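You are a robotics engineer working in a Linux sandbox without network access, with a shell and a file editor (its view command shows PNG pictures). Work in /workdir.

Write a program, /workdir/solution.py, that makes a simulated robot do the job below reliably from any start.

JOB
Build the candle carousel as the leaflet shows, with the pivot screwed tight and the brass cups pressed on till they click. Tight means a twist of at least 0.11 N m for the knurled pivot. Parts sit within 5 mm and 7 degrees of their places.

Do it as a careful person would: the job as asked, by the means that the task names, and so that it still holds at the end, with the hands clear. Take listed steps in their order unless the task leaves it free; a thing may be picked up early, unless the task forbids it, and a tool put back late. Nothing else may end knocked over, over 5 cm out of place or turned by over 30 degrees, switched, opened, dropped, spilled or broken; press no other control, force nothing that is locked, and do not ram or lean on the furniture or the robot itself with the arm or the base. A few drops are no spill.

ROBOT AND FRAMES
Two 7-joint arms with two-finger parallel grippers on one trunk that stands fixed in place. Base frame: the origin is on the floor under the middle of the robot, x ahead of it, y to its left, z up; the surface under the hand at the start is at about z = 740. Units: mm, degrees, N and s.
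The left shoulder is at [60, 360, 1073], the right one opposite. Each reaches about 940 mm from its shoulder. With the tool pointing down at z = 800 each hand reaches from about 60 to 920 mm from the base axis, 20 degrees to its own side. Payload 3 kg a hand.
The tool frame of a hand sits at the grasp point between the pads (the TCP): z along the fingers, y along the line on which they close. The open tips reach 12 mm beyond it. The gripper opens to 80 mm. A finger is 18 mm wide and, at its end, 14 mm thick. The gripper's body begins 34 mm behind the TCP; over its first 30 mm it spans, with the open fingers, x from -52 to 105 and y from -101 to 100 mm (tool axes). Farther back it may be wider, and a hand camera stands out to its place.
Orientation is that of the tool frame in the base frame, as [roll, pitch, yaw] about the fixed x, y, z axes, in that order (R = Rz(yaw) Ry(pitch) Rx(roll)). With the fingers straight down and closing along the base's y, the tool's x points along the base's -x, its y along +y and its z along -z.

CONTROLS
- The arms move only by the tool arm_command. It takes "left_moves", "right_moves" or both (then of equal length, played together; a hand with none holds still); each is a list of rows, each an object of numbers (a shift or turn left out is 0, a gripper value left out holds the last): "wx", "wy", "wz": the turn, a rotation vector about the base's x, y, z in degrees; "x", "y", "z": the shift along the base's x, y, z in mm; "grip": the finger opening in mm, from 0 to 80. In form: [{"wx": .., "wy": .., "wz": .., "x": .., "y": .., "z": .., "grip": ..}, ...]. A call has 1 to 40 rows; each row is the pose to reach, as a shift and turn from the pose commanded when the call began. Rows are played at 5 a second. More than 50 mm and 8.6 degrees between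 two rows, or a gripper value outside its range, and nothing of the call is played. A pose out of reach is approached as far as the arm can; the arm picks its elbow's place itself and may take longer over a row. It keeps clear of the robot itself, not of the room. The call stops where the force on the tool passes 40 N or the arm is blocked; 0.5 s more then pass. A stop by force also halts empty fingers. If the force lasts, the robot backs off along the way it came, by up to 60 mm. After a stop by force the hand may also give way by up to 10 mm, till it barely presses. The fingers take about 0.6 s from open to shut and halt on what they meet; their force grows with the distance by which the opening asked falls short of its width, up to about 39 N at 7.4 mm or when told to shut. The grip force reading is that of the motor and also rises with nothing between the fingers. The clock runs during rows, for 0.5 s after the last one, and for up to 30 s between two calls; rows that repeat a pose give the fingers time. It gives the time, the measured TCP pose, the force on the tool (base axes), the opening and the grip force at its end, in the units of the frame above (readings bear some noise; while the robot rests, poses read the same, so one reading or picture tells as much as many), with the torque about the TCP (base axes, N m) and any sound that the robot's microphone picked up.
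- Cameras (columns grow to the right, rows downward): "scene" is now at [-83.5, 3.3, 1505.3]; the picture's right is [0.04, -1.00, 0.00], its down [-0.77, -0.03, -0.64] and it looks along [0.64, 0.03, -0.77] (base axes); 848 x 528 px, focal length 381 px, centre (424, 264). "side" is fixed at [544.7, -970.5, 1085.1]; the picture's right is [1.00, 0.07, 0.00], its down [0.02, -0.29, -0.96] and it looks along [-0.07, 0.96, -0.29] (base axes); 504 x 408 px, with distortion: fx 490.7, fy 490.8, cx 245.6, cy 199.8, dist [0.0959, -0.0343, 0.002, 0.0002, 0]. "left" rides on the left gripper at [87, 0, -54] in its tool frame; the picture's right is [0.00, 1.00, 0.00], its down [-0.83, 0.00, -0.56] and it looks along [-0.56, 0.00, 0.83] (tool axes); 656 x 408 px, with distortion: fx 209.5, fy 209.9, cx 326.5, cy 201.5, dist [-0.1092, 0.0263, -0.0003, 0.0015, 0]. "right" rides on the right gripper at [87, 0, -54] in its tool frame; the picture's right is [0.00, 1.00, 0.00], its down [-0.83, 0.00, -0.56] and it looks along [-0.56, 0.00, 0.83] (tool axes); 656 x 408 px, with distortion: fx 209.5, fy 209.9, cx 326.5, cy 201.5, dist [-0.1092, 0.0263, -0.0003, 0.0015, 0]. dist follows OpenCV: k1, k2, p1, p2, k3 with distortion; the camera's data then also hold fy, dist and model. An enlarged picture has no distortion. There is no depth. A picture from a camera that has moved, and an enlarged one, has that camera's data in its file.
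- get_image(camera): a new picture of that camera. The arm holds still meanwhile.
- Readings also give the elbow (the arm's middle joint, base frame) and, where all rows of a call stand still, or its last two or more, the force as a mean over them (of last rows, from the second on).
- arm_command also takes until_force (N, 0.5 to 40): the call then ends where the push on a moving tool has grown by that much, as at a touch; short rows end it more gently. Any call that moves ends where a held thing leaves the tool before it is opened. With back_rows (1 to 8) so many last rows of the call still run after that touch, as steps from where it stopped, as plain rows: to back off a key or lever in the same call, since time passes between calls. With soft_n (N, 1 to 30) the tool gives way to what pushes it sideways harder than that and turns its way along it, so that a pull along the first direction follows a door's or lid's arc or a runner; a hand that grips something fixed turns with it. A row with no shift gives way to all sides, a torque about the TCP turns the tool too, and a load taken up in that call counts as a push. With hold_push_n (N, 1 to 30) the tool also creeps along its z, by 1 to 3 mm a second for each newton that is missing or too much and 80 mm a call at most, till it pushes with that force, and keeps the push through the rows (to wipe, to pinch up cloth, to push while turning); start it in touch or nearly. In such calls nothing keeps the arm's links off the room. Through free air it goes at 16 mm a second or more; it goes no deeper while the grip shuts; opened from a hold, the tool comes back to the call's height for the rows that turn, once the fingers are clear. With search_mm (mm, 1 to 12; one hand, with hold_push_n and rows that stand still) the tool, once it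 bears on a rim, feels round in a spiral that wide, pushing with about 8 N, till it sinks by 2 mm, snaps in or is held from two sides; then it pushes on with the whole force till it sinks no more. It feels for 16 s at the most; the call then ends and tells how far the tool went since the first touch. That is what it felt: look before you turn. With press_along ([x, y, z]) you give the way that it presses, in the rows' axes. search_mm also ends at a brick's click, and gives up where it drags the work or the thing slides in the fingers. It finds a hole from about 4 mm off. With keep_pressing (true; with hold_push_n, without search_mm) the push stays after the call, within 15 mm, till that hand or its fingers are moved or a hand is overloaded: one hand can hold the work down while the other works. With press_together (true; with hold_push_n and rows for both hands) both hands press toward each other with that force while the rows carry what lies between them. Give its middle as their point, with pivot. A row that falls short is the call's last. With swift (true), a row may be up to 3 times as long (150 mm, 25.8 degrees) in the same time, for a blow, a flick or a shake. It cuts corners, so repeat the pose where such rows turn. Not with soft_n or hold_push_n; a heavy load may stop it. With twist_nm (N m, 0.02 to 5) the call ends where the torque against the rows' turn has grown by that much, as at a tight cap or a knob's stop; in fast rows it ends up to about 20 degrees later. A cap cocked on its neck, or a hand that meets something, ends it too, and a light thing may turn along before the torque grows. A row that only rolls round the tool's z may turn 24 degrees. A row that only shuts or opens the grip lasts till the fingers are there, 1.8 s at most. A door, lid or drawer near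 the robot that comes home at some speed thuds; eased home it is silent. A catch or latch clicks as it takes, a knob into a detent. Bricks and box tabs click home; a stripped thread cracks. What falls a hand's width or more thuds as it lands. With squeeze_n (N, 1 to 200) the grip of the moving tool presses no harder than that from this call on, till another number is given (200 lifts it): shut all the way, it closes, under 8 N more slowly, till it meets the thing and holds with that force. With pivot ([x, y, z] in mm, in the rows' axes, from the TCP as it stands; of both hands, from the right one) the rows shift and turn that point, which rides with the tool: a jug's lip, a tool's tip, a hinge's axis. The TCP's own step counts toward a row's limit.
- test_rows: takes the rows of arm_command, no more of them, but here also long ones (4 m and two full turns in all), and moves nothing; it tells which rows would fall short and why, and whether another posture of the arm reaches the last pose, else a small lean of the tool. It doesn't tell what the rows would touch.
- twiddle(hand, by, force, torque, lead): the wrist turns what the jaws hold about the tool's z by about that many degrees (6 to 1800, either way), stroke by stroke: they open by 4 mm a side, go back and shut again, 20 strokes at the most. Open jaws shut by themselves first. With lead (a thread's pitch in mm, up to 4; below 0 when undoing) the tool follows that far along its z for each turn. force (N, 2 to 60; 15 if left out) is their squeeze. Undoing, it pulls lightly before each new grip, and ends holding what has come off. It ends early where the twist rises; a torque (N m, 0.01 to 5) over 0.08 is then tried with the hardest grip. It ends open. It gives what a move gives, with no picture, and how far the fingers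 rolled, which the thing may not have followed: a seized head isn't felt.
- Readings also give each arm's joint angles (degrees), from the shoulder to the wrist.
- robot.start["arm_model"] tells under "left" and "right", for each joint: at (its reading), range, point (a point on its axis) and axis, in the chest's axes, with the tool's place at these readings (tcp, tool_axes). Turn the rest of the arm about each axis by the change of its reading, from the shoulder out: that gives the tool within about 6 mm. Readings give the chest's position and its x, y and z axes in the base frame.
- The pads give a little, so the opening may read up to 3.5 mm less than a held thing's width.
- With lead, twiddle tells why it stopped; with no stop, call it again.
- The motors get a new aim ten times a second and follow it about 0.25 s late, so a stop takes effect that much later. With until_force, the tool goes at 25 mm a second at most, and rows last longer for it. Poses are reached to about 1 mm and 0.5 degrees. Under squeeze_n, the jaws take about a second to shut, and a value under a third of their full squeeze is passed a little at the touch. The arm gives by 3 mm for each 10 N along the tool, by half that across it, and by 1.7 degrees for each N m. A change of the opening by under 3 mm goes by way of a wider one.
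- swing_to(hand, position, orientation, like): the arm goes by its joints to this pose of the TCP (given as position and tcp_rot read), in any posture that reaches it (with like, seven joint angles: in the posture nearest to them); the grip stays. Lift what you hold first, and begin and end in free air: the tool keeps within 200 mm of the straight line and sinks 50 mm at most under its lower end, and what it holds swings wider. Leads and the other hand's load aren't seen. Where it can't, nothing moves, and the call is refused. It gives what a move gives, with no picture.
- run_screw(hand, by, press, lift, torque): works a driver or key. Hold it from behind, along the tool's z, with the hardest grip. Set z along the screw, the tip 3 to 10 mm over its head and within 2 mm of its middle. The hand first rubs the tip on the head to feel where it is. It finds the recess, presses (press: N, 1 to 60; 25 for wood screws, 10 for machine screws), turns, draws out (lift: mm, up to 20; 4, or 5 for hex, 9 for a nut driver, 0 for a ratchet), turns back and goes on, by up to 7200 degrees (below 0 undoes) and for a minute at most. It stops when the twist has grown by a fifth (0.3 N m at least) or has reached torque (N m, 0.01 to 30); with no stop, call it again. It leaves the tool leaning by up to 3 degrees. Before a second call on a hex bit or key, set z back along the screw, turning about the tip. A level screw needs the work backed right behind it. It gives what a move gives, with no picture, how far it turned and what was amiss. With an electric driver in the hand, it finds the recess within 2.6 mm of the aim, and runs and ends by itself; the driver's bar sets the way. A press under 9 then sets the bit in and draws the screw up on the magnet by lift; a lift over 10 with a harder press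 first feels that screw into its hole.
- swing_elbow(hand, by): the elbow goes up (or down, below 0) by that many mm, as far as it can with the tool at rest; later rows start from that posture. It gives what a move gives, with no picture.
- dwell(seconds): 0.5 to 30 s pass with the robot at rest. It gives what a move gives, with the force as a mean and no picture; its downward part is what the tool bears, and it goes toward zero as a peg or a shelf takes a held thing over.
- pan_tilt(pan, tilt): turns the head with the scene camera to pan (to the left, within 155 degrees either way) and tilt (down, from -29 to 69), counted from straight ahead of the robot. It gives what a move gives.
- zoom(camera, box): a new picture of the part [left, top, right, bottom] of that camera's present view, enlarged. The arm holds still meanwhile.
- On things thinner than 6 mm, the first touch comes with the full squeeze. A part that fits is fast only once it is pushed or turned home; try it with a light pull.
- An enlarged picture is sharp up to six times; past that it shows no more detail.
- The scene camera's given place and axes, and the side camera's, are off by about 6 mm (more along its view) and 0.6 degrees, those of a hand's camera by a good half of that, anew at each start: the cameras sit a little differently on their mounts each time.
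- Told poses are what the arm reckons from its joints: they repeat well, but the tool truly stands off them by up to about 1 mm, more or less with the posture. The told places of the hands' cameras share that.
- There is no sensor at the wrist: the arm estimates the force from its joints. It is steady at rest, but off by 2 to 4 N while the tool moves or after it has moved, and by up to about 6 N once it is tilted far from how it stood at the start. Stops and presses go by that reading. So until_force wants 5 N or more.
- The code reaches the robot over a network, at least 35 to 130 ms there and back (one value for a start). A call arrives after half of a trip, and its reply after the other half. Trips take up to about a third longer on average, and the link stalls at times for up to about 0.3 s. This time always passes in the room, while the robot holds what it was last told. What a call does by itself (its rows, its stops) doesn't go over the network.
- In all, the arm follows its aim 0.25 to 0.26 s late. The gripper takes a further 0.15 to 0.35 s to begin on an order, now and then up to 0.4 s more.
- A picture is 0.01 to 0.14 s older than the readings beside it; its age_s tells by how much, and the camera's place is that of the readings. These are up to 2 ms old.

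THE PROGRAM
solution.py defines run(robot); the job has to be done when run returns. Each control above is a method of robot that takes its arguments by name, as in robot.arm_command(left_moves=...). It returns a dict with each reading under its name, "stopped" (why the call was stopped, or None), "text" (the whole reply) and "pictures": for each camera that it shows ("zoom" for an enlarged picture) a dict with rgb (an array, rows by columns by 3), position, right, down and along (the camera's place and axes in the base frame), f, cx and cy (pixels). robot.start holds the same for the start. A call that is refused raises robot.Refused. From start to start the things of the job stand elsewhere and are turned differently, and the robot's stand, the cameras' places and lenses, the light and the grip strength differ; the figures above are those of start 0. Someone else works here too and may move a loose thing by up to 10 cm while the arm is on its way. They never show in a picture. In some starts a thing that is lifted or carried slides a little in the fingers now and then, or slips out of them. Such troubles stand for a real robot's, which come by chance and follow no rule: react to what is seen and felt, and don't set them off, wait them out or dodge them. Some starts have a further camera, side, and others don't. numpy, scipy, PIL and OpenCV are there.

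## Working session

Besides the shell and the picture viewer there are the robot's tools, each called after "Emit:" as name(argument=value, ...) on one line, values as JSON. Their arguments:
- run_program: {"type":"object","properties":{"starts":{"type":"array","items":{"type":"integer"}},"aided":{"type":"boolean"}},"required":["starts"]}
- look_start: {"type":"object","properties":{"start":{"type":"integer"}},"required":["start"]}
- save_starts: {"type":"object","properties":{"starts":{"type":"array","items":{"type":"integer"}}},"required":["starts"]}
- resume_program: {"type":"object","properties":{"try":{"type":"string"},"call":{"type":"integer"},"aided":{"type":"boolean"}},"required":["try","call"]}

Start 0 reads:
time: 0.0
left_position: [488.8, 335.1, 997.2]
left_tcp_rot: [180.0, 0.0, 180.0]
left_ft_force: [0.0, 0.0, 0.0]
left_torque: [0.0, 0.0, 0.0]
left_grip_width: 79.9
left_gripper_force: 0.0
left_joint angles: [-0.5, -14.5, 3.8, 146.4, 1.3, 48.0, 2.4]
left_elbow: [60.0, 354.8, 1399.9]
right_position: [540.7, -134.4, 1079.3]
right_tcp_rot: [-180.0, 0.0, -180.0]
right_ft_force: [0.0, 0.0, 0.0]
right_torque: [0.0, 0.0, 0.0]
right_grip_width: 79.9
right_gripper_force: 0.0
right_joint angles: [20.5, -3.2, 4.5, 121.1, 0.3, 62.0, 24.9]
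right_elbow: [118.1, -331.0, 1393.0]
chest position: [0.1, -0.0, 1073.2]
chest axes: [[1.0, 0.0004, 0.0], [-0.0004, 1.0, 0.0], [0.0, 0.0, 1.0]]
head pan, tilt: [2.4, 50.2]
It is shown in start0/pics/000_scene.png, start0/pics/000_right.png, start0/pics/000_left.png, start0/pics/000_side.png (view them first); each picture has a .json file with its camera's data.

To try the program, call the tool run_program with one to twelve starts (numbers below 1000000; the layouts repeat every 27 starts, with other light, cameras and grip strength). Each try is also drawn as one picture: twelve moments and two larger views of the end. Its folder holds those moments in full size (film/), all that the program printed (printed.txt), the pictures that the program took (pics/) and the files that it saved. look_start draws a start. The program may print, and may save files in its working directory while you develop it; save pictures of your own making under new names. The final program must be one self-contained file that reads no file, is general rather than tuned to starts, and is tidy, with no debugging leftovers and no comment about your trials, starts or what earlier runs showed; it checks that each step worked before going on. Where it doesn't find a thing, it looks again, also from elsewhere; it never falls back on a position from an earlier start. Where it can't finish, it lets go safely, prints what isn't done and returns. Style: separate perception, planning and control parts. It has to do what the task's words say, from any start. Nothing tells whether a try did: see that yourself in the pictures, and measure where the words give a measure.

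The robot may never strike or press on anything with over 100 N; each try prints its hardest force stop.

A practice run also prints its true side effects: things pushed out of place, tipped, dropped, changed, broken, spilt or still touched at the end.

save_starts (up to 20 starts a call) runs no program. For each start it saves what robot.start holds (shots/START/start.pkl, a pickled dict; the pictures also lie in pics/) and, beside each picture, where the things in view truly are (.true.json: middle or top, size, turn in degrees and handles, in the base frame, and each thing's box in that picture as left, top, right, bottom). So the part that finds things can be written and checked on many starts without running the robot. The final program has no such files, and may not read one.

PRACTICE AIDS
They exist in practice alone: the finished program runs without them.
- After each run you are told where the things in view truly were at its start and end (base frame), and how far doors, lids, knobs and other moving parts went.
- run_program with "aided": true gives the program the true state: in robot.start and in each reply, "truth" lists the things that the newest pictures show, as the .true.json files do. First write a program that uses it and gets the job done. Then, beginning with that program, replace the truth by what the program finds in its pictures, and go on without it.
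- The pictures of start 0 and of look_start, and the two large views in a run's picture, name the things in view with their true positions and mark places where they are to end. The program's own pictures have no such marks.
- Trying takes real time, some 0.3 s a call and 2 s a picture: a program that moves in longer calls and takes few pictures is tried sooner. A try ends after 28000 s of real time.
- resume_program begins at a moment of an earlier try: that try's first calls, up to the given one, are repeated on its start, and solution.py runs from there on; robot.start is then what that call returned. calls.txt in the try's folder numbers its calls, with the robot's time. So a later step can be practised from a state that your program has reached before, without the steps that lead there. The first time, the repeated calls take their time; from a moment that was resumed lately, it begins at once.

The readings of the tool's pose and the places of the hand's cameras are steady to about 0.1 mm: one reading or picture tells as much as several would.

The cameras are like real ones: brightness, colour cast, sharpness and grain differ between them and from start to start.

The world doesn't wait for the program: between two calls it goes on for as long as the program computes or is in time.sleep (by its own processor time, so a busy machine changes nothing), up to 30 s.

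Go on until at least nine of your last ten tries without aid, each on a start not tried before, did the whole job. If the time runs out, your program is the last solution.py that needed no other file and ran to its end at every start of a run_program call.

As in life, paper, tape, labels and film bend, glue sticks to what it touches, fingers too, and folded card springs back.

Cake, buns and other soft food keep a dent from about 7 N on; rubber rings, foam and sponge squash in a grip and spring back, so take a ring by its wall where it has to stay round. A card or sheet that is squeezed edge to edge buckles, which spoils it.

```bash
cd /workdir && ls -laR . | head -50 && for f in start0/pics/*.json; do echo $f; cat $f; echo; done; nproc; free -g; python3 -V
```

```text
.:
total 16
drwxr-xr-x  4 agent agent 4096 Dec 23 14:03 .
drwxr-xr-x 22 root  root  4096 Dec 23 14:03 ..
drwxr-xr-x  2 agent agent 4096 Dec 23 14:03 pics
drwxr-xr-x  3 agent agent 4096 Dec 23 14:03 start0

./pics:
total 8
drwxr-xr-x 2 agent agent 4096 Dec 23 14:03 .
drwxr-xr-x 4 agent agent 4096 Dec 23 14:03 ..

./start0:
total 12
drwxr-xr-x 3 agent agent 4096 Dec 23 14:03 .
drwxr-xr-x 4 agent agent 4096 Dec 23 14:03 ..
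drwxr-xr-x 2 agent agent 4096 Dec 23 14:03 pics

./start0/pics:
total 1668
drwxr-xr-x 2 agent agent   4096 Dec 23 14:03 .
drwxr-xr-x 3 agent agent   4096 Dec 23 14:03 ..
-rw-r--r-- 1 agent agent    272 Jan  1  1970 000_left.json
-rw-r--r-- 1 agent agent 355202 Jan  1  1970 000_left.png
-rw-r--r-- 1 agent agent    271 Jan  1  1970 000_right.json
-rw-r--r-- 1 agent agent 424502 Jan  1  1970 000_right.png
-rw-r--r-- 1 agent agent    192 Jan  1  1970 000_scene.json
-rw-r--r-- 1 agent agent 638087 Jan  1  1970 000_scene.png
-rw-r--r-- 1 agent agent    272 Jan  1  1970 000_side.json
-rw-r--r-- 1 agent agent 258052 Jan  1  1970 000_side.png
start0/pics/000_left.json
{"position": [402.9, 335.3, 1050.5], "right": [-0.0009, 1.0, 0.0003], "down": [0.8272, 0.0006, 0.5618], "along": [0.5618, 0.0007, -0.8272], "f": 209.5, "cx": 326.5, "cy": 201.5, "fy": 209.9, "dist": [-0.1092, 0.0263, -0.0003, 0.0015, 0], "model": "radial", "age_s": 0.016}
start0/pics/000_right.json
{"position": [452.3, -134.4, 1132.3], "right": [-0.0009, 1.0, 0.0009], "down": [0.827, 0.0001, 0.5623], "along": [0.5623, 0.0012, -0.827], "f": 209.5, "cx": 326.5, "cy": 201.5, "fy": 209.9, "dist": [-0.1092, 0.0263, -0.0003, 0.0015, 0], "model": "radial", "age_s": 0.026}
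start0/pics/000_scene.json
{"position": [-83.5, 3.3, 1505.3], "right": [0.0425, -0.9991, 0.0], "down": [-0.768, -0.0327, -0.6396], "along": [0.639, 0.0272, -0.7687], "f": 381.1, "cx": 424.0, "cy": 264.0, "age_s": 0.044}
start0/pics/000_side.json
{"position": [544.7, -970.5, 1085.1], "right": [0.9977, 0.0681, 0.0], "down": [0.0195, -0.2864, -0.9579], "along": [-0.0652, 0.9557, -0.287], "f": 490.7, "cx": 245.6, "cy": 199.8, "fy": 490.8, "dist": [0.0959, -0.0343, 0.002, 0.0002, 0], "model": "radial", "age_s": 0.065}
2
               total        used        free      shared  buff/cache   available
Mem:               3           0           3           0           0           3
Swap:              0           0           0
Python 3.13.15
```

View /workdir/start0/pics/000_scene.png

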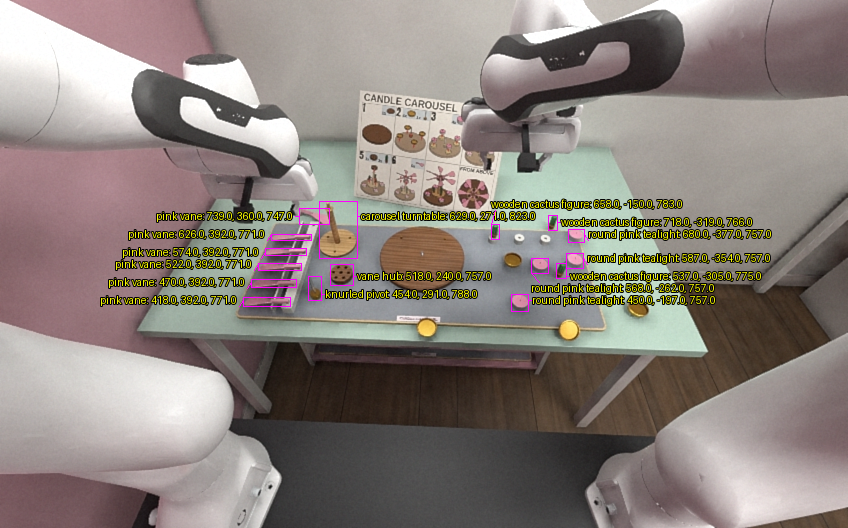

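View /workdir/start0/pics/000_right.png

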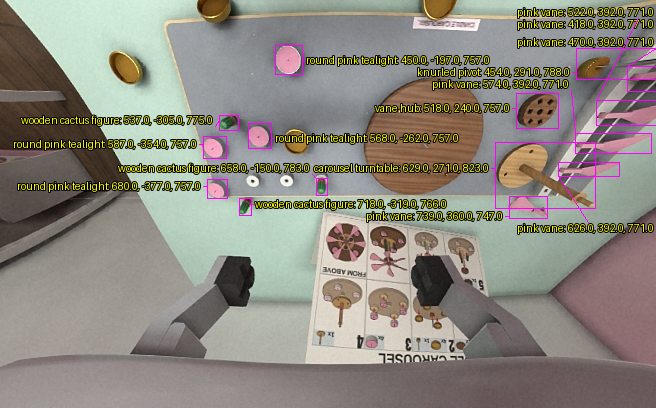

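View /workdir/start0/pics/000_left.png

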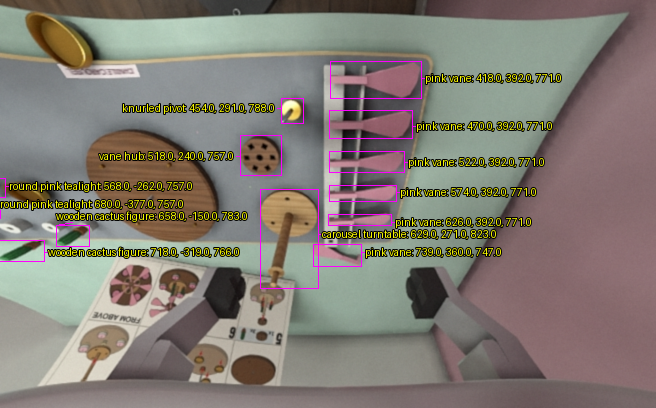

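View /workdir/start0/pics/000_side.png

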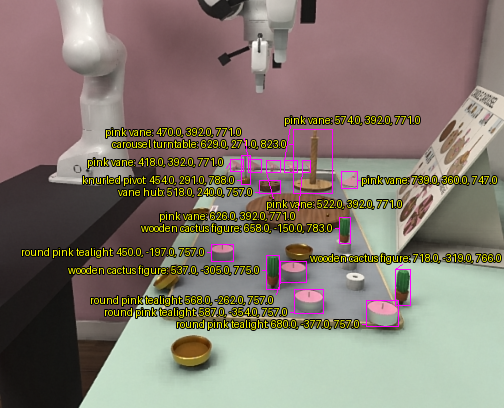

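Emit:
save_starts(starts=[0,1,2,3,4,5,6,7,8,9,10,11,12,13])

```text
shots/0: start.pkl, pics/000_scene.true.json, pics/000_right.true.json, pics/000_left.true.json, pics/000_side.true.json
shots/1: start.pkl, pics/000_scene.true.json, pics/000_right.true.json, pics/000_left.true.json, pics/000_side.true.json
shots/2: start.pkl, pics/000_scene.true.json, pics/000_right.true.json, pics/000_left.true.json, pics/000_side.true.json
shots/3: start.pkl, pics/000_scene.true.json, pics/000_right.true.json, pics/000_left.true.json, pics/000_side.true.json
shots/4: start.pkl, pics/000_scene.true.json, pics/000_right.true.json, pics/000_left.true.json, pics/000_side.true.json
shots/5: start.pkl, pics/000_scene.true.json, pics/000_right.true.json, pics/000_left.true.json, pics/000_side.true.json
shots/6: start.pkl, pics/000_scene.true.json, pics/000_right.true.json, pics/000_left.true.json, pics/000_side.true.json
shots/7: start.pkl, pics/000_scene.true.json, pics/000_right.true.json, pics/000_left.true.json, pics/000_side.true.json
shots/8: start.pkl, pics/000_scene.true.json, pics/000_right.true.json, pics/000_left.true.json, pics/000_side.true.json
shots/9: start.pkl, pics/000_scene.true.json, pics/000_right.true.json, pics/000_left.true.json, pics/000_side.true.json
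shots/10: start.pkl, pics/000_scene.true.json, pics/000_right.true.json, pics/000_left.true.json, pics/000_side.true.json
shots/11: start.pkl, pics/000_scene.true.json, pics/000_right.true.json, pics/000_left.true.json, pics/000_side.true.json
shots/12: start.pkl, pics/000_scene.true.json, pics/000_right.true.json, pics/000_left.true.json, pics/000_side.true.json
shots/13: start.pkl, pics/000_scene.true.json, pics/000_right.true.json, pics/000_left.true.json, pics/000_side.true.json
```

```bash
cd /workdir && ls -R shots | head -40; cat shots/0/pics/*scene*.true.json
```

```text
shots:
0
1
10
11
12
13
2
3
4
5
6
7
8
9

shots/0:
pics
start.pkl

shots/0/pics:
000_left.json
000_left.png
000_left.true.json
000_right.json
000_right.png
000_right.true.json
000_scene.json
000_scene.png
000_scene.true.json
000_side.json
000_side.png
000_side.true.json

shots/1:
pics
start.pkl

shots/1/pics:
000_left.json
{"time_s": 0.0, "things": [{"name": "carousel turntable", "centre": [629.0, 271.0, 823.0], "size": [100.0, 100.0, 148.0], "yaw": 89.0, "tilt": 0, "foot_top_z": [749.0, 897.0], "box": [319, 201, 357, 258]}, {"name": "wooden cactus figure", "centre": [718.0, -319.0, 766.0], "size": [19.0, 19.0, 52.0], "yaw": 122.0, "tilt": 0, "foot_top_z": [740.0, 791.0], "box": [548, 215, 557, 230]}, {"name": "wooden cactus figure", "centre": [537.0, -305.0, 775.0], "size": [19.0, 19.0, 52.0], "yaw": -7.0, "tilt": 0, "foot_top_z": [749.0, 800.0], "box": [556, 263, 566, 278]}, {"name": "wooden cactus figure", "centre": [658.0, -150.0, 783.0], "size": [19.0, 19.0, 52.0], "yaw": 128.0, "tilt": 0, "foot_top_z": [757.0, 809.0], "box": [491, 224, 499, 239]}, {"name": "round pink tealight", "centre": [450.0, -197.0, 757.0], "size": [38.0, 38.0, 16.0], "yaw": -55.0, "tilt": 0, "foot_top_z": [749.0, 764.0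], "box": [511, 294, 528, 311]}, {"name": "round pink tealight", "centre": [680.0, -377.0, 757.0], "size": [38.0, 38.0, 16.0], "yaw": 76.0, "tilt": 0, "foot_top_z": [749.0, 764.0], "box": [568, 229, 584, 242]}, {"name": "round pink tealight", "centre": [568.0, -262.0, 757.0], "size": [38.0, 38.0, 16.0], "yaw": -89.0, "tilt": 0, "foot_top_z": [749.0, 764.0], "box": [531, 258, 548, 273]}, {"name": "round pink tealight", "centre": [587.0, -354.0, 757.0], "size": [38.0, 38.0, 16.0], "yaw": -26.0, "tilt": 0, "foot_top_z": [749.0, 764.0], "box": [566, 253, 583, 268]}, {"name": "vane hub", "centre": [518.0, 240.0, 757.0], "size": [56.0, 56.0, 16.0], "yaw": -90.0, "tilt": 0, "foot_top_z": [749.0, 765.0], "box": [330, 264, 353, 285]}, {"name": "pink vane", "centre": [418.0, 392.0, 771.0], "size": [103.0, 40.0, 30.0], "yaw": 90.0, "tilt": 3, "foot_top_z": [753.0, 789.0], "box": [243, 297, 290, 306]}, {"name": "pink vane", "centre": [470.0, 392.0, 771.0], "size": [103.0, 40.0, 30.0], "yaw": 90.0, "tilt": 3, "foot_top_z": [753.0, 789.0], "box": [251, 279, 296, 287]}, {"name": "pink vane", "centre": [522.0, 392.0, 771.0], "size": [103.0, 40.0, 30.0], "yaw": 90.0, "tilt": 3, "foot_top_z": [753.0, 789.0], "box": [258, 263, 301, 270]}, {"name": "pink vane", "centre": [574.0, 392.0, 771.0], "size": [103.0, 40.0, 30.0], "yaw": 90.0, "tilt": 3, "foot_top_z": [753.0, 789.0], "box": [265, 248, 306, 255]}, {"name": "pink vane", "centre": [626.0, 392.0, 771.0], "size": [103.0, 40.0, 30.0], "yaw": 90.0, "tilt": 3, "foot_top_z": [753.0, 789.0], "box": [271, 234, 311, 240]}, {"name": "pink vane", "centre": [739.0, 360.0, 747.0], "size": [103.0, 40.0, 30.0], "yaw": -109.0, "tilt": 36, "foot_top_z": [716.0, 778.0], "box": [299, 208, 329, 224]}, {"name": "knurled pivot", "centre": [454.0, 291.0, 788.0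], "size": [26.0, 26.0, 78.0], "yaw": 131.0, "tilt": 0, "foot_top_z": [749.0, 827.0], "box": [308, 276, 321, 300]}]}
```

```bash
cd /workdir && cat > /tmp/m.py <<'E'
import sys
from PIL import Image
def mont(files,out,cols=2,crop=None,scale=1):
    ims=[Image.open(f).convert('RGB') for f in files]
    if crop: ims=[i.crop(crop) for i in ims]
    if scale!=1: ims=[i.resize((int(i.width*scale),int(i.height*scale)),Image.LANCZOS) for i in ims]
    w=max(i.width for i in ims);h=max(i.height for i in ims)
    rows=(len(ims)+cols-1)//cols
    M=Image.new('RGB',(w*cols,h*rows))
    for k,i in enumerate(ims): M.paste(i,((k%cols)*w,(k//cols)*h))
    M.save(out)
E
mkdir -p dev v && cp /tmp/m.py dev/m.py && cd dev && python3 -c "
from m import *
mont([f'../shots/{i}/pics/000_scene.png' for i in range(1,7)],'../v/a.png',2)
mont([f'../shots/{i}/pics/000_scene.png' for i in range(7,13)],'../v/b.png',2)
import pickle
s=pickle.load(open('../shots/0/start.pkl','rb'))
for k,v in s.items():
    if k!='pictures': print(k,':',v)
print({k:(v if k!='rgb' else v.shape) for k,v in s['pictures']['left'].items()})
"
```

```text
stopped : None
text : time: 0.0
left_position: [488.8, 335.1, 997.2]
left_tcp_rot: [180.0, 0.0, 180.0]
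left_ft_force: [0.0, 0.0, 0.0]
left_torque: [0.0, 0.0, 0.0]
left_grip_width: 79.9
left_gripper_force: 0.0
left_joint angles: [-0.5, -14.5, 3.8, 146.4, 1.3, 48.0, 2.4]
left_elbow: [60.0, 354.8, 1399.9]
right_position: [540.7, -134.4, 1079.3]
right_tcp_rot: [-180.0, 0.0, -180.0]
right_ft_force: [0.0, 0.0, 0.0]
right_torque: [0.0, 0.0, 0.0]
right_grip_width: 79.9
right_gripper_force: 0.0
right_joint angles: [20.5, -3.2, 4.5, 121.1, 0.3, 62.0, 24.9]
right_elbow: [118.1, -331.0, 1393.0]
chest position: [0.1, -0.0, 1073.2]
chest axes: [[1.0, 0.0004, 0.0], [-0.0004, 1.0, 0.0], [0.0, 0.0, 1.0]]
head pan, tilt: [2.4, 50.2]
time : 0.0
left_position : [488.8, 335.1, 997.2]
left_tcp_rot : [180.0, 0.0, 180.0]
left_ft_force : [0.0, 0.0, 0.0]
left_torque : [0.0, 0.0, 0.0]
left_grip_width : 79.9
left_gripper_force : 0.0
left_joint angles : [-0.5, -14.5, 3.8, 146.4, 1.3, 48.0, 2.4]
left_elbow : [60.0, 354.8, 1399.9]
right_position : [540.7, -134.4, 1079.3]
right_tcp_rot : [-180.0, 0.0, -180.0]
right_ft_force : [0.0, 0.0, 0.0]
right_torque : [0.0, 0.0, 0.0]
right_grip_width : 79.9
right_gripper_force : 0.0
right_joint angles : [20.5, -3.2, 4.5, 121.1, 0.3, 62.0, 24.9]
right_elbow : [118.1, -331.0, 1393.0]
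chest position : [0.1, -0.0, 1073.2]
chest axes : [[1.0, 0.0004, 0.0], [-0.0004, 1.0, 0.0], [0.0, 0.0, 1.0]]
head pan, tilt : [2.4, 50.2]
arm_model : {'left': {'at': [-0.47, -14.51, 3.82, 146.42, 1.29, 48.04, 2.37], 'range': [[-164.0, 164.0], [-99.0, 99.0], [-164.0, 164.0], [6.0, 174.0], [-164.0, 164.0], [-33.0, 179.0], [-209.0, 119.0]], 'point': [[60.0, 360.0, 0.0], [60.0, 360.0, 0.0], [-19.2, 359.4, 305.9], [60.6, 354.5, 326.5], [401.0, 338.6, 131.3], [401.0, 338.6, 131.3], [488.9, 334.9, 24.3]], 'axis': [[0.0, 0.0, -1.0], [-0.0082, 1.0, 0.0], [0.2506, 0.0021, -0.9681], [0.0563, 0.9983, 0.0167], [-0.7432, 0.0307, 0.6683], [0.0413, 0.9992, -0.0001], [-0.0004, 0.0001, 1.0]], 'slides': [False, False, False, False, False, False, False], 'tcp': [489.0, 334.9, -75.7], 'tool_axes': [[-1.0, -0.0002, -0.0004], [-0.0002, 1.0, -0.0001], [0.0004, -0.0001, -1.0]]}, 'right': {'at': [20.54, -3.2, 4.5, 121.11, 0.29, 62.04, 24.91], 'range': [[-164.0, 164.0], [-99.0, 99.0], [-164.0, 164.0], [6.0, 174.0], [-164.0, 164.0], [-33.0, 179.0], [-209.0, 119.0]], 'point': [[60.0, -360.0, 0.0], [60.0, -360.0, 0.0], [43.5, -366.2, 315.5], [118.1, -331.3, 320.1], [460.7, -171.8, 213.2], [460.7, -171.8, 213.2], [540.6, -134.7, 106.3]], 'axis': [[0.0, 0.0, 1.0], [-0.3509, 0.9364, 0.0], [-0.0523, -0.0196, 0.9984], [-0.4232, 0.906, -0.0044], [0.8015, 0.3721, -0.4682], [-0.421, 0.9071, 0.0002], [0.0006, 0.0005, -1.0]], 'slides': [False, False, False, False, False, False, False], 'tcp': [540.7, -134.6, 6.3], 'tool_axes': [[-1.0, 0.0001, -0.0006], [0.0001, 1.0, 0.0005], [0.0006, 0.0005, -1.0]]}}
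{'position': array([ 402.9,  335.3, 1050.5]), 'right': array([-9.e-04,  1.e+00,  3.e-04]), 'down': array([8.272e-01, 6.000e-04, 5.618e-01]), 'along': array([ 5.618e-01,  7.000e-04, -8.272e-01]), 'f': 209.5, 'cx': 326.5, 'cy': 201.5, 'fy': 209.9, 'dist': array([-0.1092,  0.0263, -0.0003,  0.0015,  0.    ]), 'model': 'radial', 'age_s': 0.016, 'rgb': (408, 656, 3)}
```

View /workdir/v/a.png

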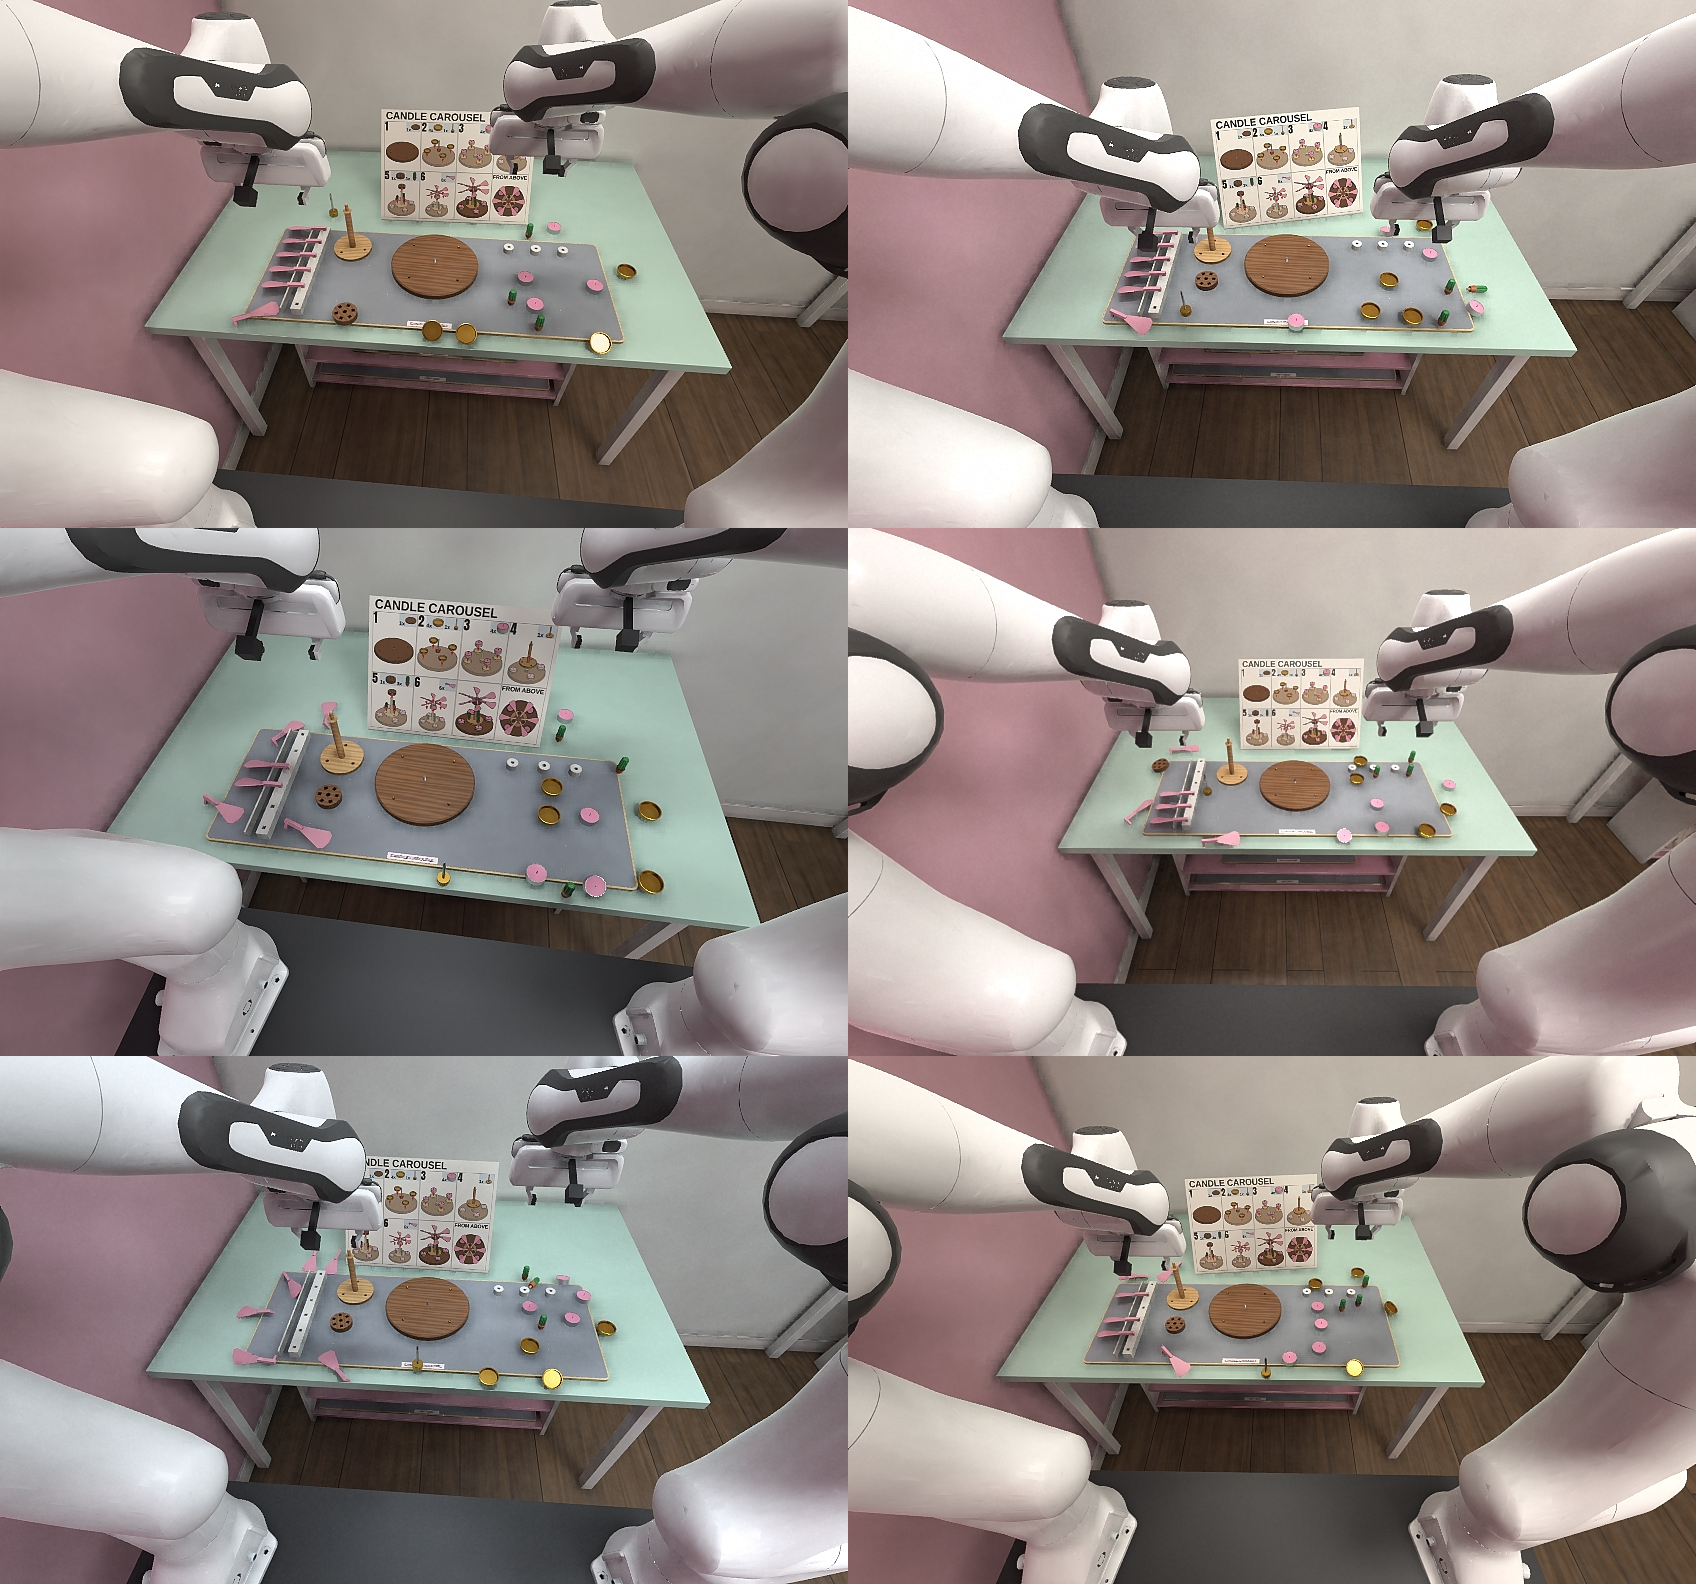

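View /workdir/v/b.png

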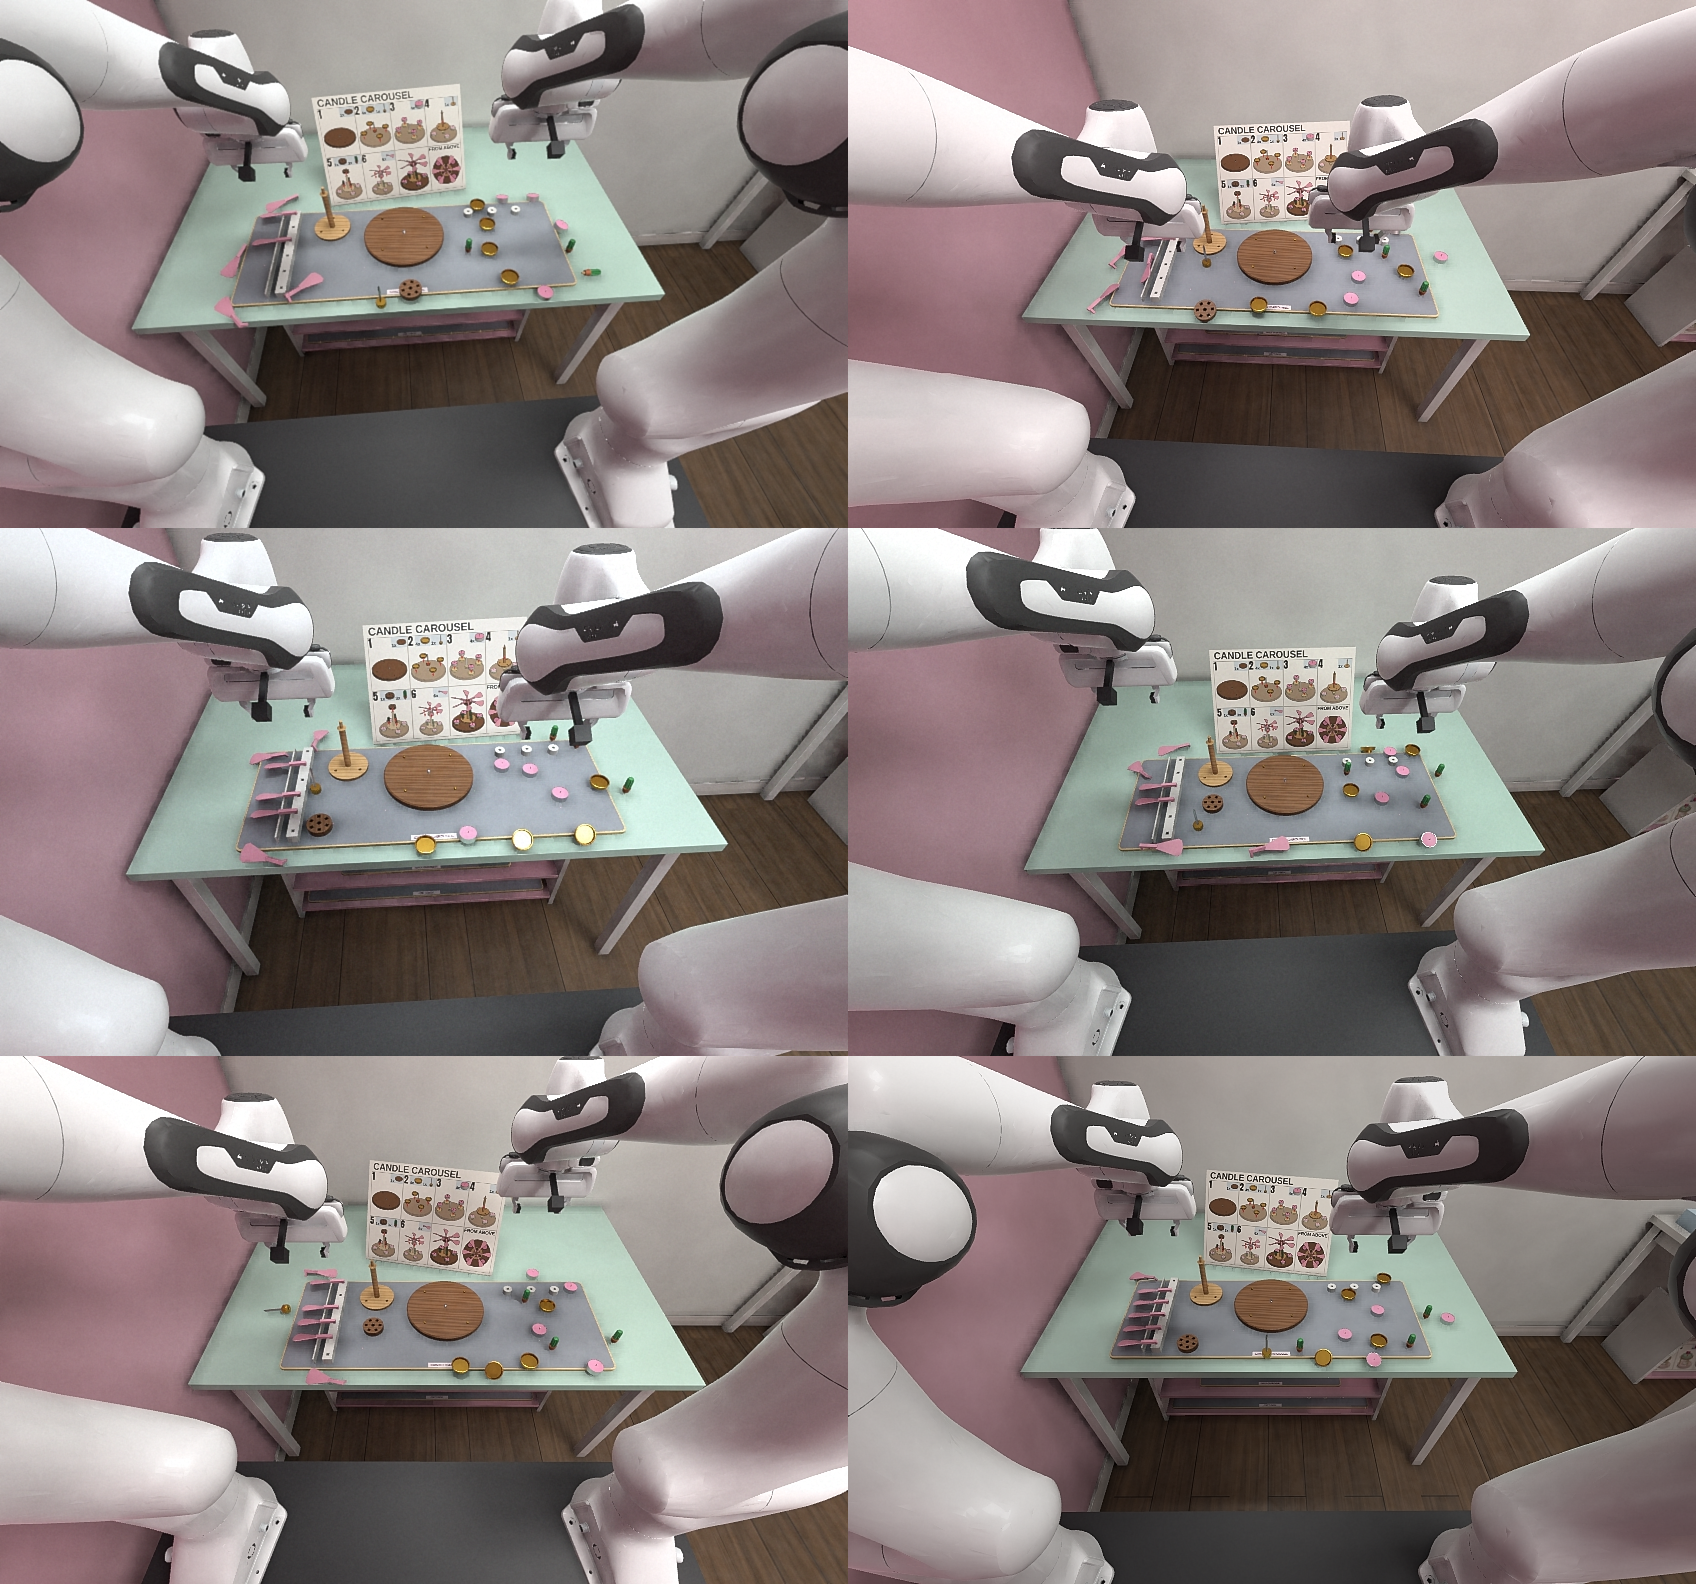

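Emit:
save_starts(starts=[14,15,16,17,18,19,20,21,22,23,24,25,26,27,28,54])

```text
shots/14: start.pkl, pics/000_scene.true.json, pics/000_right.true.json, pics/000_left.true.json, pics/000_side.true.json
shots/15: start.pkl, pics/000_scene.true.json, pics/000_right.true.json, pics/000_left.true.json, pics/000_side.true.json
shots/16: start.pkl, pics/000_scene.true.json, pics/000_right.true.json, pics/000_left.true.json, pics/000_side.true.json
shots/17: start.pkl, pics/000_scene.true.json, pics/000_right.true.json, pics/000_left.true.json, pics/000_side.true.json
shots/18: start.pkl, pics/000_scene.true.json, pics/000_right.true.json, pics/000_left.true.json, pics/000_side.true.json
shots/19: start.pkl, pics/000_scene.true.json, pics/000_right.true.json, pics/000_left.true.json, pics/000_side.true.json
shots/20: start.pkl, pics/000_scene.true.json, pics/000_right.true.json, pics/000_left.true.json, pics/000_side.true.json
shots/21: start.pkl, pics/000_scene.true.json, pics/000_right.true.json, pics/000_left.true.json, pics/000_side.true.json
shots/22: start.pkl, pics/000_scene.true.json, pics/000_right.true.json, pics/000_left.true.json, pics/000_side.true.json
shots/23: start.pkl, pics/000_scene.true.json, pics/000_right.true.json, pics/000_left.true.json, pics/000_side.true.json
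shots/24: start.pkl, pics/000_scene.true.json, pics/000_right.true.json, pics/000_left.true.json, pics/000_side.true.json
shots/25: start.pkl, pics/000_scene.true.json, pics/000_right.true.json, pics/000_left.true.json, pics/000_side.true.json
shots/26: start.pkl, pics/000_scene.true.json, pics/000_right.true.json, pics/000_left.true.json, pics/000_side.true.json
shots/27: start.pkl, pics/000_scene.true.json, pics/000_right.true.json, pics/000_left.true.json, pics/000_side.true.json
shots/28: start.pkl, pics/000_scene.true.json, pics/000_right.true.json, pics/000_left.true.json, pics/000_side.true.json
shots/54: start.pkl, pics/000_scene.true.json, pics/000_right.true.json, pics/000_left.true.json, pics/000_side.true.json
```

```bash
cd /workdir/dev && python3 -c "
from m import *
mont([f'../shots/{i}/pics/000_scene.png' for i in list(range(13,29))+[54,0]],'../v/a.png',3,crop=(130,100,730,380))
import json,glob
for i in range(27):
    seen={}
    for f in glob.glob(f'../shots/{i}/pics/*.true.json'):
        for t in json.load(open(f))['things']:
            seen[(t['name'],tuple(t['centre']))]=t
    print('==',i,len(seen))
    s=''
    for k,t in sorted(seen.items()):
        if t['tilt']>4 or 'turntable' in k[0] or 'pivot' in k[0] or 'hub' in k[0]:
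            s+=f\"{k[0].split()[-1]}{[int(c) for c in k[1]]}y{int(t['yaw'])}t{t['tilt']} \".replace(', ',',')
    print(s)
"
```

```text
== 0 16
turntable[629,271,823]y89t0 pivot[454,291,788]y131t0 vane[739,360,747]y-109t36 hub[518,240,757]y-90t0 
== 1 16
turntable[734,261,823]y-76t0 pivot[882,349,779]y-52t0 vane[494,437,751]y-60t28 hub[509,233,757]y47t0 
== 2 16
turntable[733,190,823]y-90t0 pivot[521,225,788]y121t0 vane[492,350,754]y-109t16 tealight[550,-454,753]y133t17 tealight[824,-293,752]y66t16 hub[618,190,757]y-90t0 figure[615,-480,749]y2t93 
== 3 16
turntable[533,290,823]y-90t0 pivot[264,25,779]y-114t0 vane[326,312,755]y-108t31 vane[363,512,751]y-113t28 vane[597,445,751]y-20t34 vane[677,364,746]y9t31 tealight[284,-255,756]y159t30 hub[418,290,757]y-90t0 
== 4 16
turntable[783,140,823]y-90t0 pivot[700,208,788]y-21t0 vane[517,146,749]y-77t12 vane[626,398,749]y-30t49 vane[922,321,746]y-73t31 tealight[530,-186,754]y-100t23 hub[825,382,754]y-47t14 
== 5 16
turntable[683,240,823]y-90t0 pivot[445,52,788]y-94t0 vane[432,242,751]y42t29 vane[441,436,756]y87t85 vane[590,488,751]y82t34 vane[692,419,762]y-142t13 vane[802,327,751]y173t29 vane[819,396,746]y177t31 tealight[767,-334,754]y164t22 hub[564,255,757]y17t0 figure[744,-250,758]y59t93 
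== 6 16
turntable[683,290,823]y-90t0 pivot[412,21,779]y-87t0 vane[445,270,752]y-132t24 vane[793,480,746]y79t31 vane[820,361,746]y141t31 hub[568,290,757]y-90t0 
== 7 16
turntable[683,190,823]y-90t0 pivot[420,55,779]y-139t0 vane[421,411,744]y43t43 vane[478,245,755]y-45t31 vane[585,439,746]y160t31 vane[810,353,746]y113t31 tealight[639,-455,752]y156t16 tealight[765,-408,754]y32t24 tealight[767,-313,754]y127t22 hub[447,-18,757]y-74t0 figure[472,-484,749]y-11t93 
== 8 16
turntable[733,240,823]y-90t0 pivot[645,234,788]y131t0 vane[514,489,749]y-25t53 vane[613,393,762]y-176t14 vane[675,495,748]y-16t44 vane[840,466,751]y1t34 vane[864,365,746]y163t31 tealight[812,-333,756]y120t30 hub[477,209,755]y-84t14 
== 9 16
turntable[733,140,823]y-90t0 pivot[655,213,788]y-6t0 vane[469,305,749]y68t51 vane[784,350,752]y83t32 vane[849,229,751]y-6t34 hub[542,192,757]y-173t0 
== 10 16
turntable[633,140,823]y-90t0 pivot[447,173,788]y173t0 vane[377,-8,751]y-75t29 vane[387,258,755]y-89t11 vane[659,365,751]y41t37 vane[756,280,746]y98t31 tealight[381,-407,754]y-30t24 hub[518,140,757]y-90t0 
== 11 16
turntable[633,140,823]y-90t0 pivot[588,430,748]y155t99 vane[360,244,748]y74t42 vane[746,331,746]y-87t31 hub[518,140,757]y-90t0 
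== 12 16
turntable[783,190,823]y-90t0 pivot[547,2,788]y96t0 vane[870,404,751]y65t34 tealight[524,-276,753]y-12t17 hub[579,215,757]y-111t0 
== 13 16
turntable[783,290,823]y-90t0 pivot[518,479,779]y27t0 vane[530,313,751]y-80t29 vane[591,518,751]y63t34 vane[663,321,755]y-108t31 hub[532,141,756]y-146t16 
== 14 16
turntable[644,102,823]y42t0 pivot[527,104,788]y92t0 vane[420,102,749]y-87t14 vane[449,327,747]y-176t24 vane[796,162,751]y-23t34 vane[801,260,751]y157t29 hub[447,-150,757]y69t0 
== 15 16
turntable[833,90,823]y-90t0 pivot[604,120,788]y170t0 vane[664,344,746]y4t31 vane[929,317,750]y172t7 hub[580,-115,755]y-32t15 
== 16 16
turntable[683,240,823]y-90t0 pivot[415,161,779]y-103t0 vane[447,251,751]y5t29 vane[462,458,751]y8t28 vane[822,380,746]y-132t31 tealight[422,-276,752]y42t16 tealight[429,-61,754]y52t21 tealight[767,-329,754]y-1t22 hub[569,266,757]y-19t0 
== 17 16
turntable[793,308,823]y29t0 pivot[515,365,779]y103t0 vane[510,253,744]y58t48 vane[742,517,751]y90t34 vane[899,481,746]y75t31 hub[666,317,757]y-15t0 
== 18 16
turntable[683,190,823]y-90t0 pivot[641,416,788]y-16t0 vane[556,223,755]y97t31 vane[814,391,746]y83t31 tealight[772,-267,753]y26t18 hub[425,-20,754]y43t13 figure[722,-325,775]y166t12 
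== 19 16
turntable[683,240,823]y-90t0 pivot[480,259,788]y93t0 vane[454,373,769]y-99t28 vane[800,439,751]y155t29 vane[804,321,746]y94t31 hub[445,153,757]y-7t0 figure[817,-292,749]y-87t93 
== 20 16
turntable[695,217,823]y1t0 pivot[856,240,769]y91t61 vane[493,193,752]y122t40 vane[762,415,751]y128t29 vane[883,346,746]y-21t31 tealight[469,-290,752]y177t15 tealight[532,-453,753]y-40t18 tealight[816,-354,754]y-151t23 hub[594,193,757]y180t0 
== 21 16
turntable[789,271,823]y86t0 pivot[559,289,788]y49t0 vane[687,485,751]y100t34 vane[894,411,746]y97t31 tealight[523,-246,753]y-48t17 hub[644,259,757]y167t0 
== 22 16
turntable[783,240,823]y-90t0 pivot[556,153,788]y93t0 vane[545,489,751]y107t34 vane[894,400,746]y-107t31 hub[668,240,757]y-90t0 figure[902,-319,749]y-90t93 
== 23 16
turntable[633,190,823]y-90t0 pivot[546,255,788]y-140t0 vane[376,372,752]y77t84 vane[739,395,746]y55t31 hub[383,96,756]y80t17 figure[606,-491,749]y-172t93 
== 24 16
turntable[683,240,823]y-90t0 pivot[417,208,779]y-131t0 vane[445,461,751]y99t34 vane[603,499,746]y-8t31 vane[806,360,746]y-64t31 hub[532,278,757]y136t0 
== 25 16
turntable[783,240,823]y-90t0 pivot[511,420,779]y-18t0 vane[648,286,755]y2t31 vane[914,409,746]y90t31 tealight[531,-160,754]y-105t24 hub[528,41,755]y70t14 
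== 26 16
turntable[683,190,823]y-90t0 pivot[591,186,788]y-16t0 vane[430,418,746]y-124t31 vane[458,221,753]y-141t22 vane[694,409,751]y78t34 vane[816,313,746]y-82t31 tealight[434,-331,755]y-39t28 hub[427,91,755]y88t14 figure[796,-268,749]y-75t93 
```

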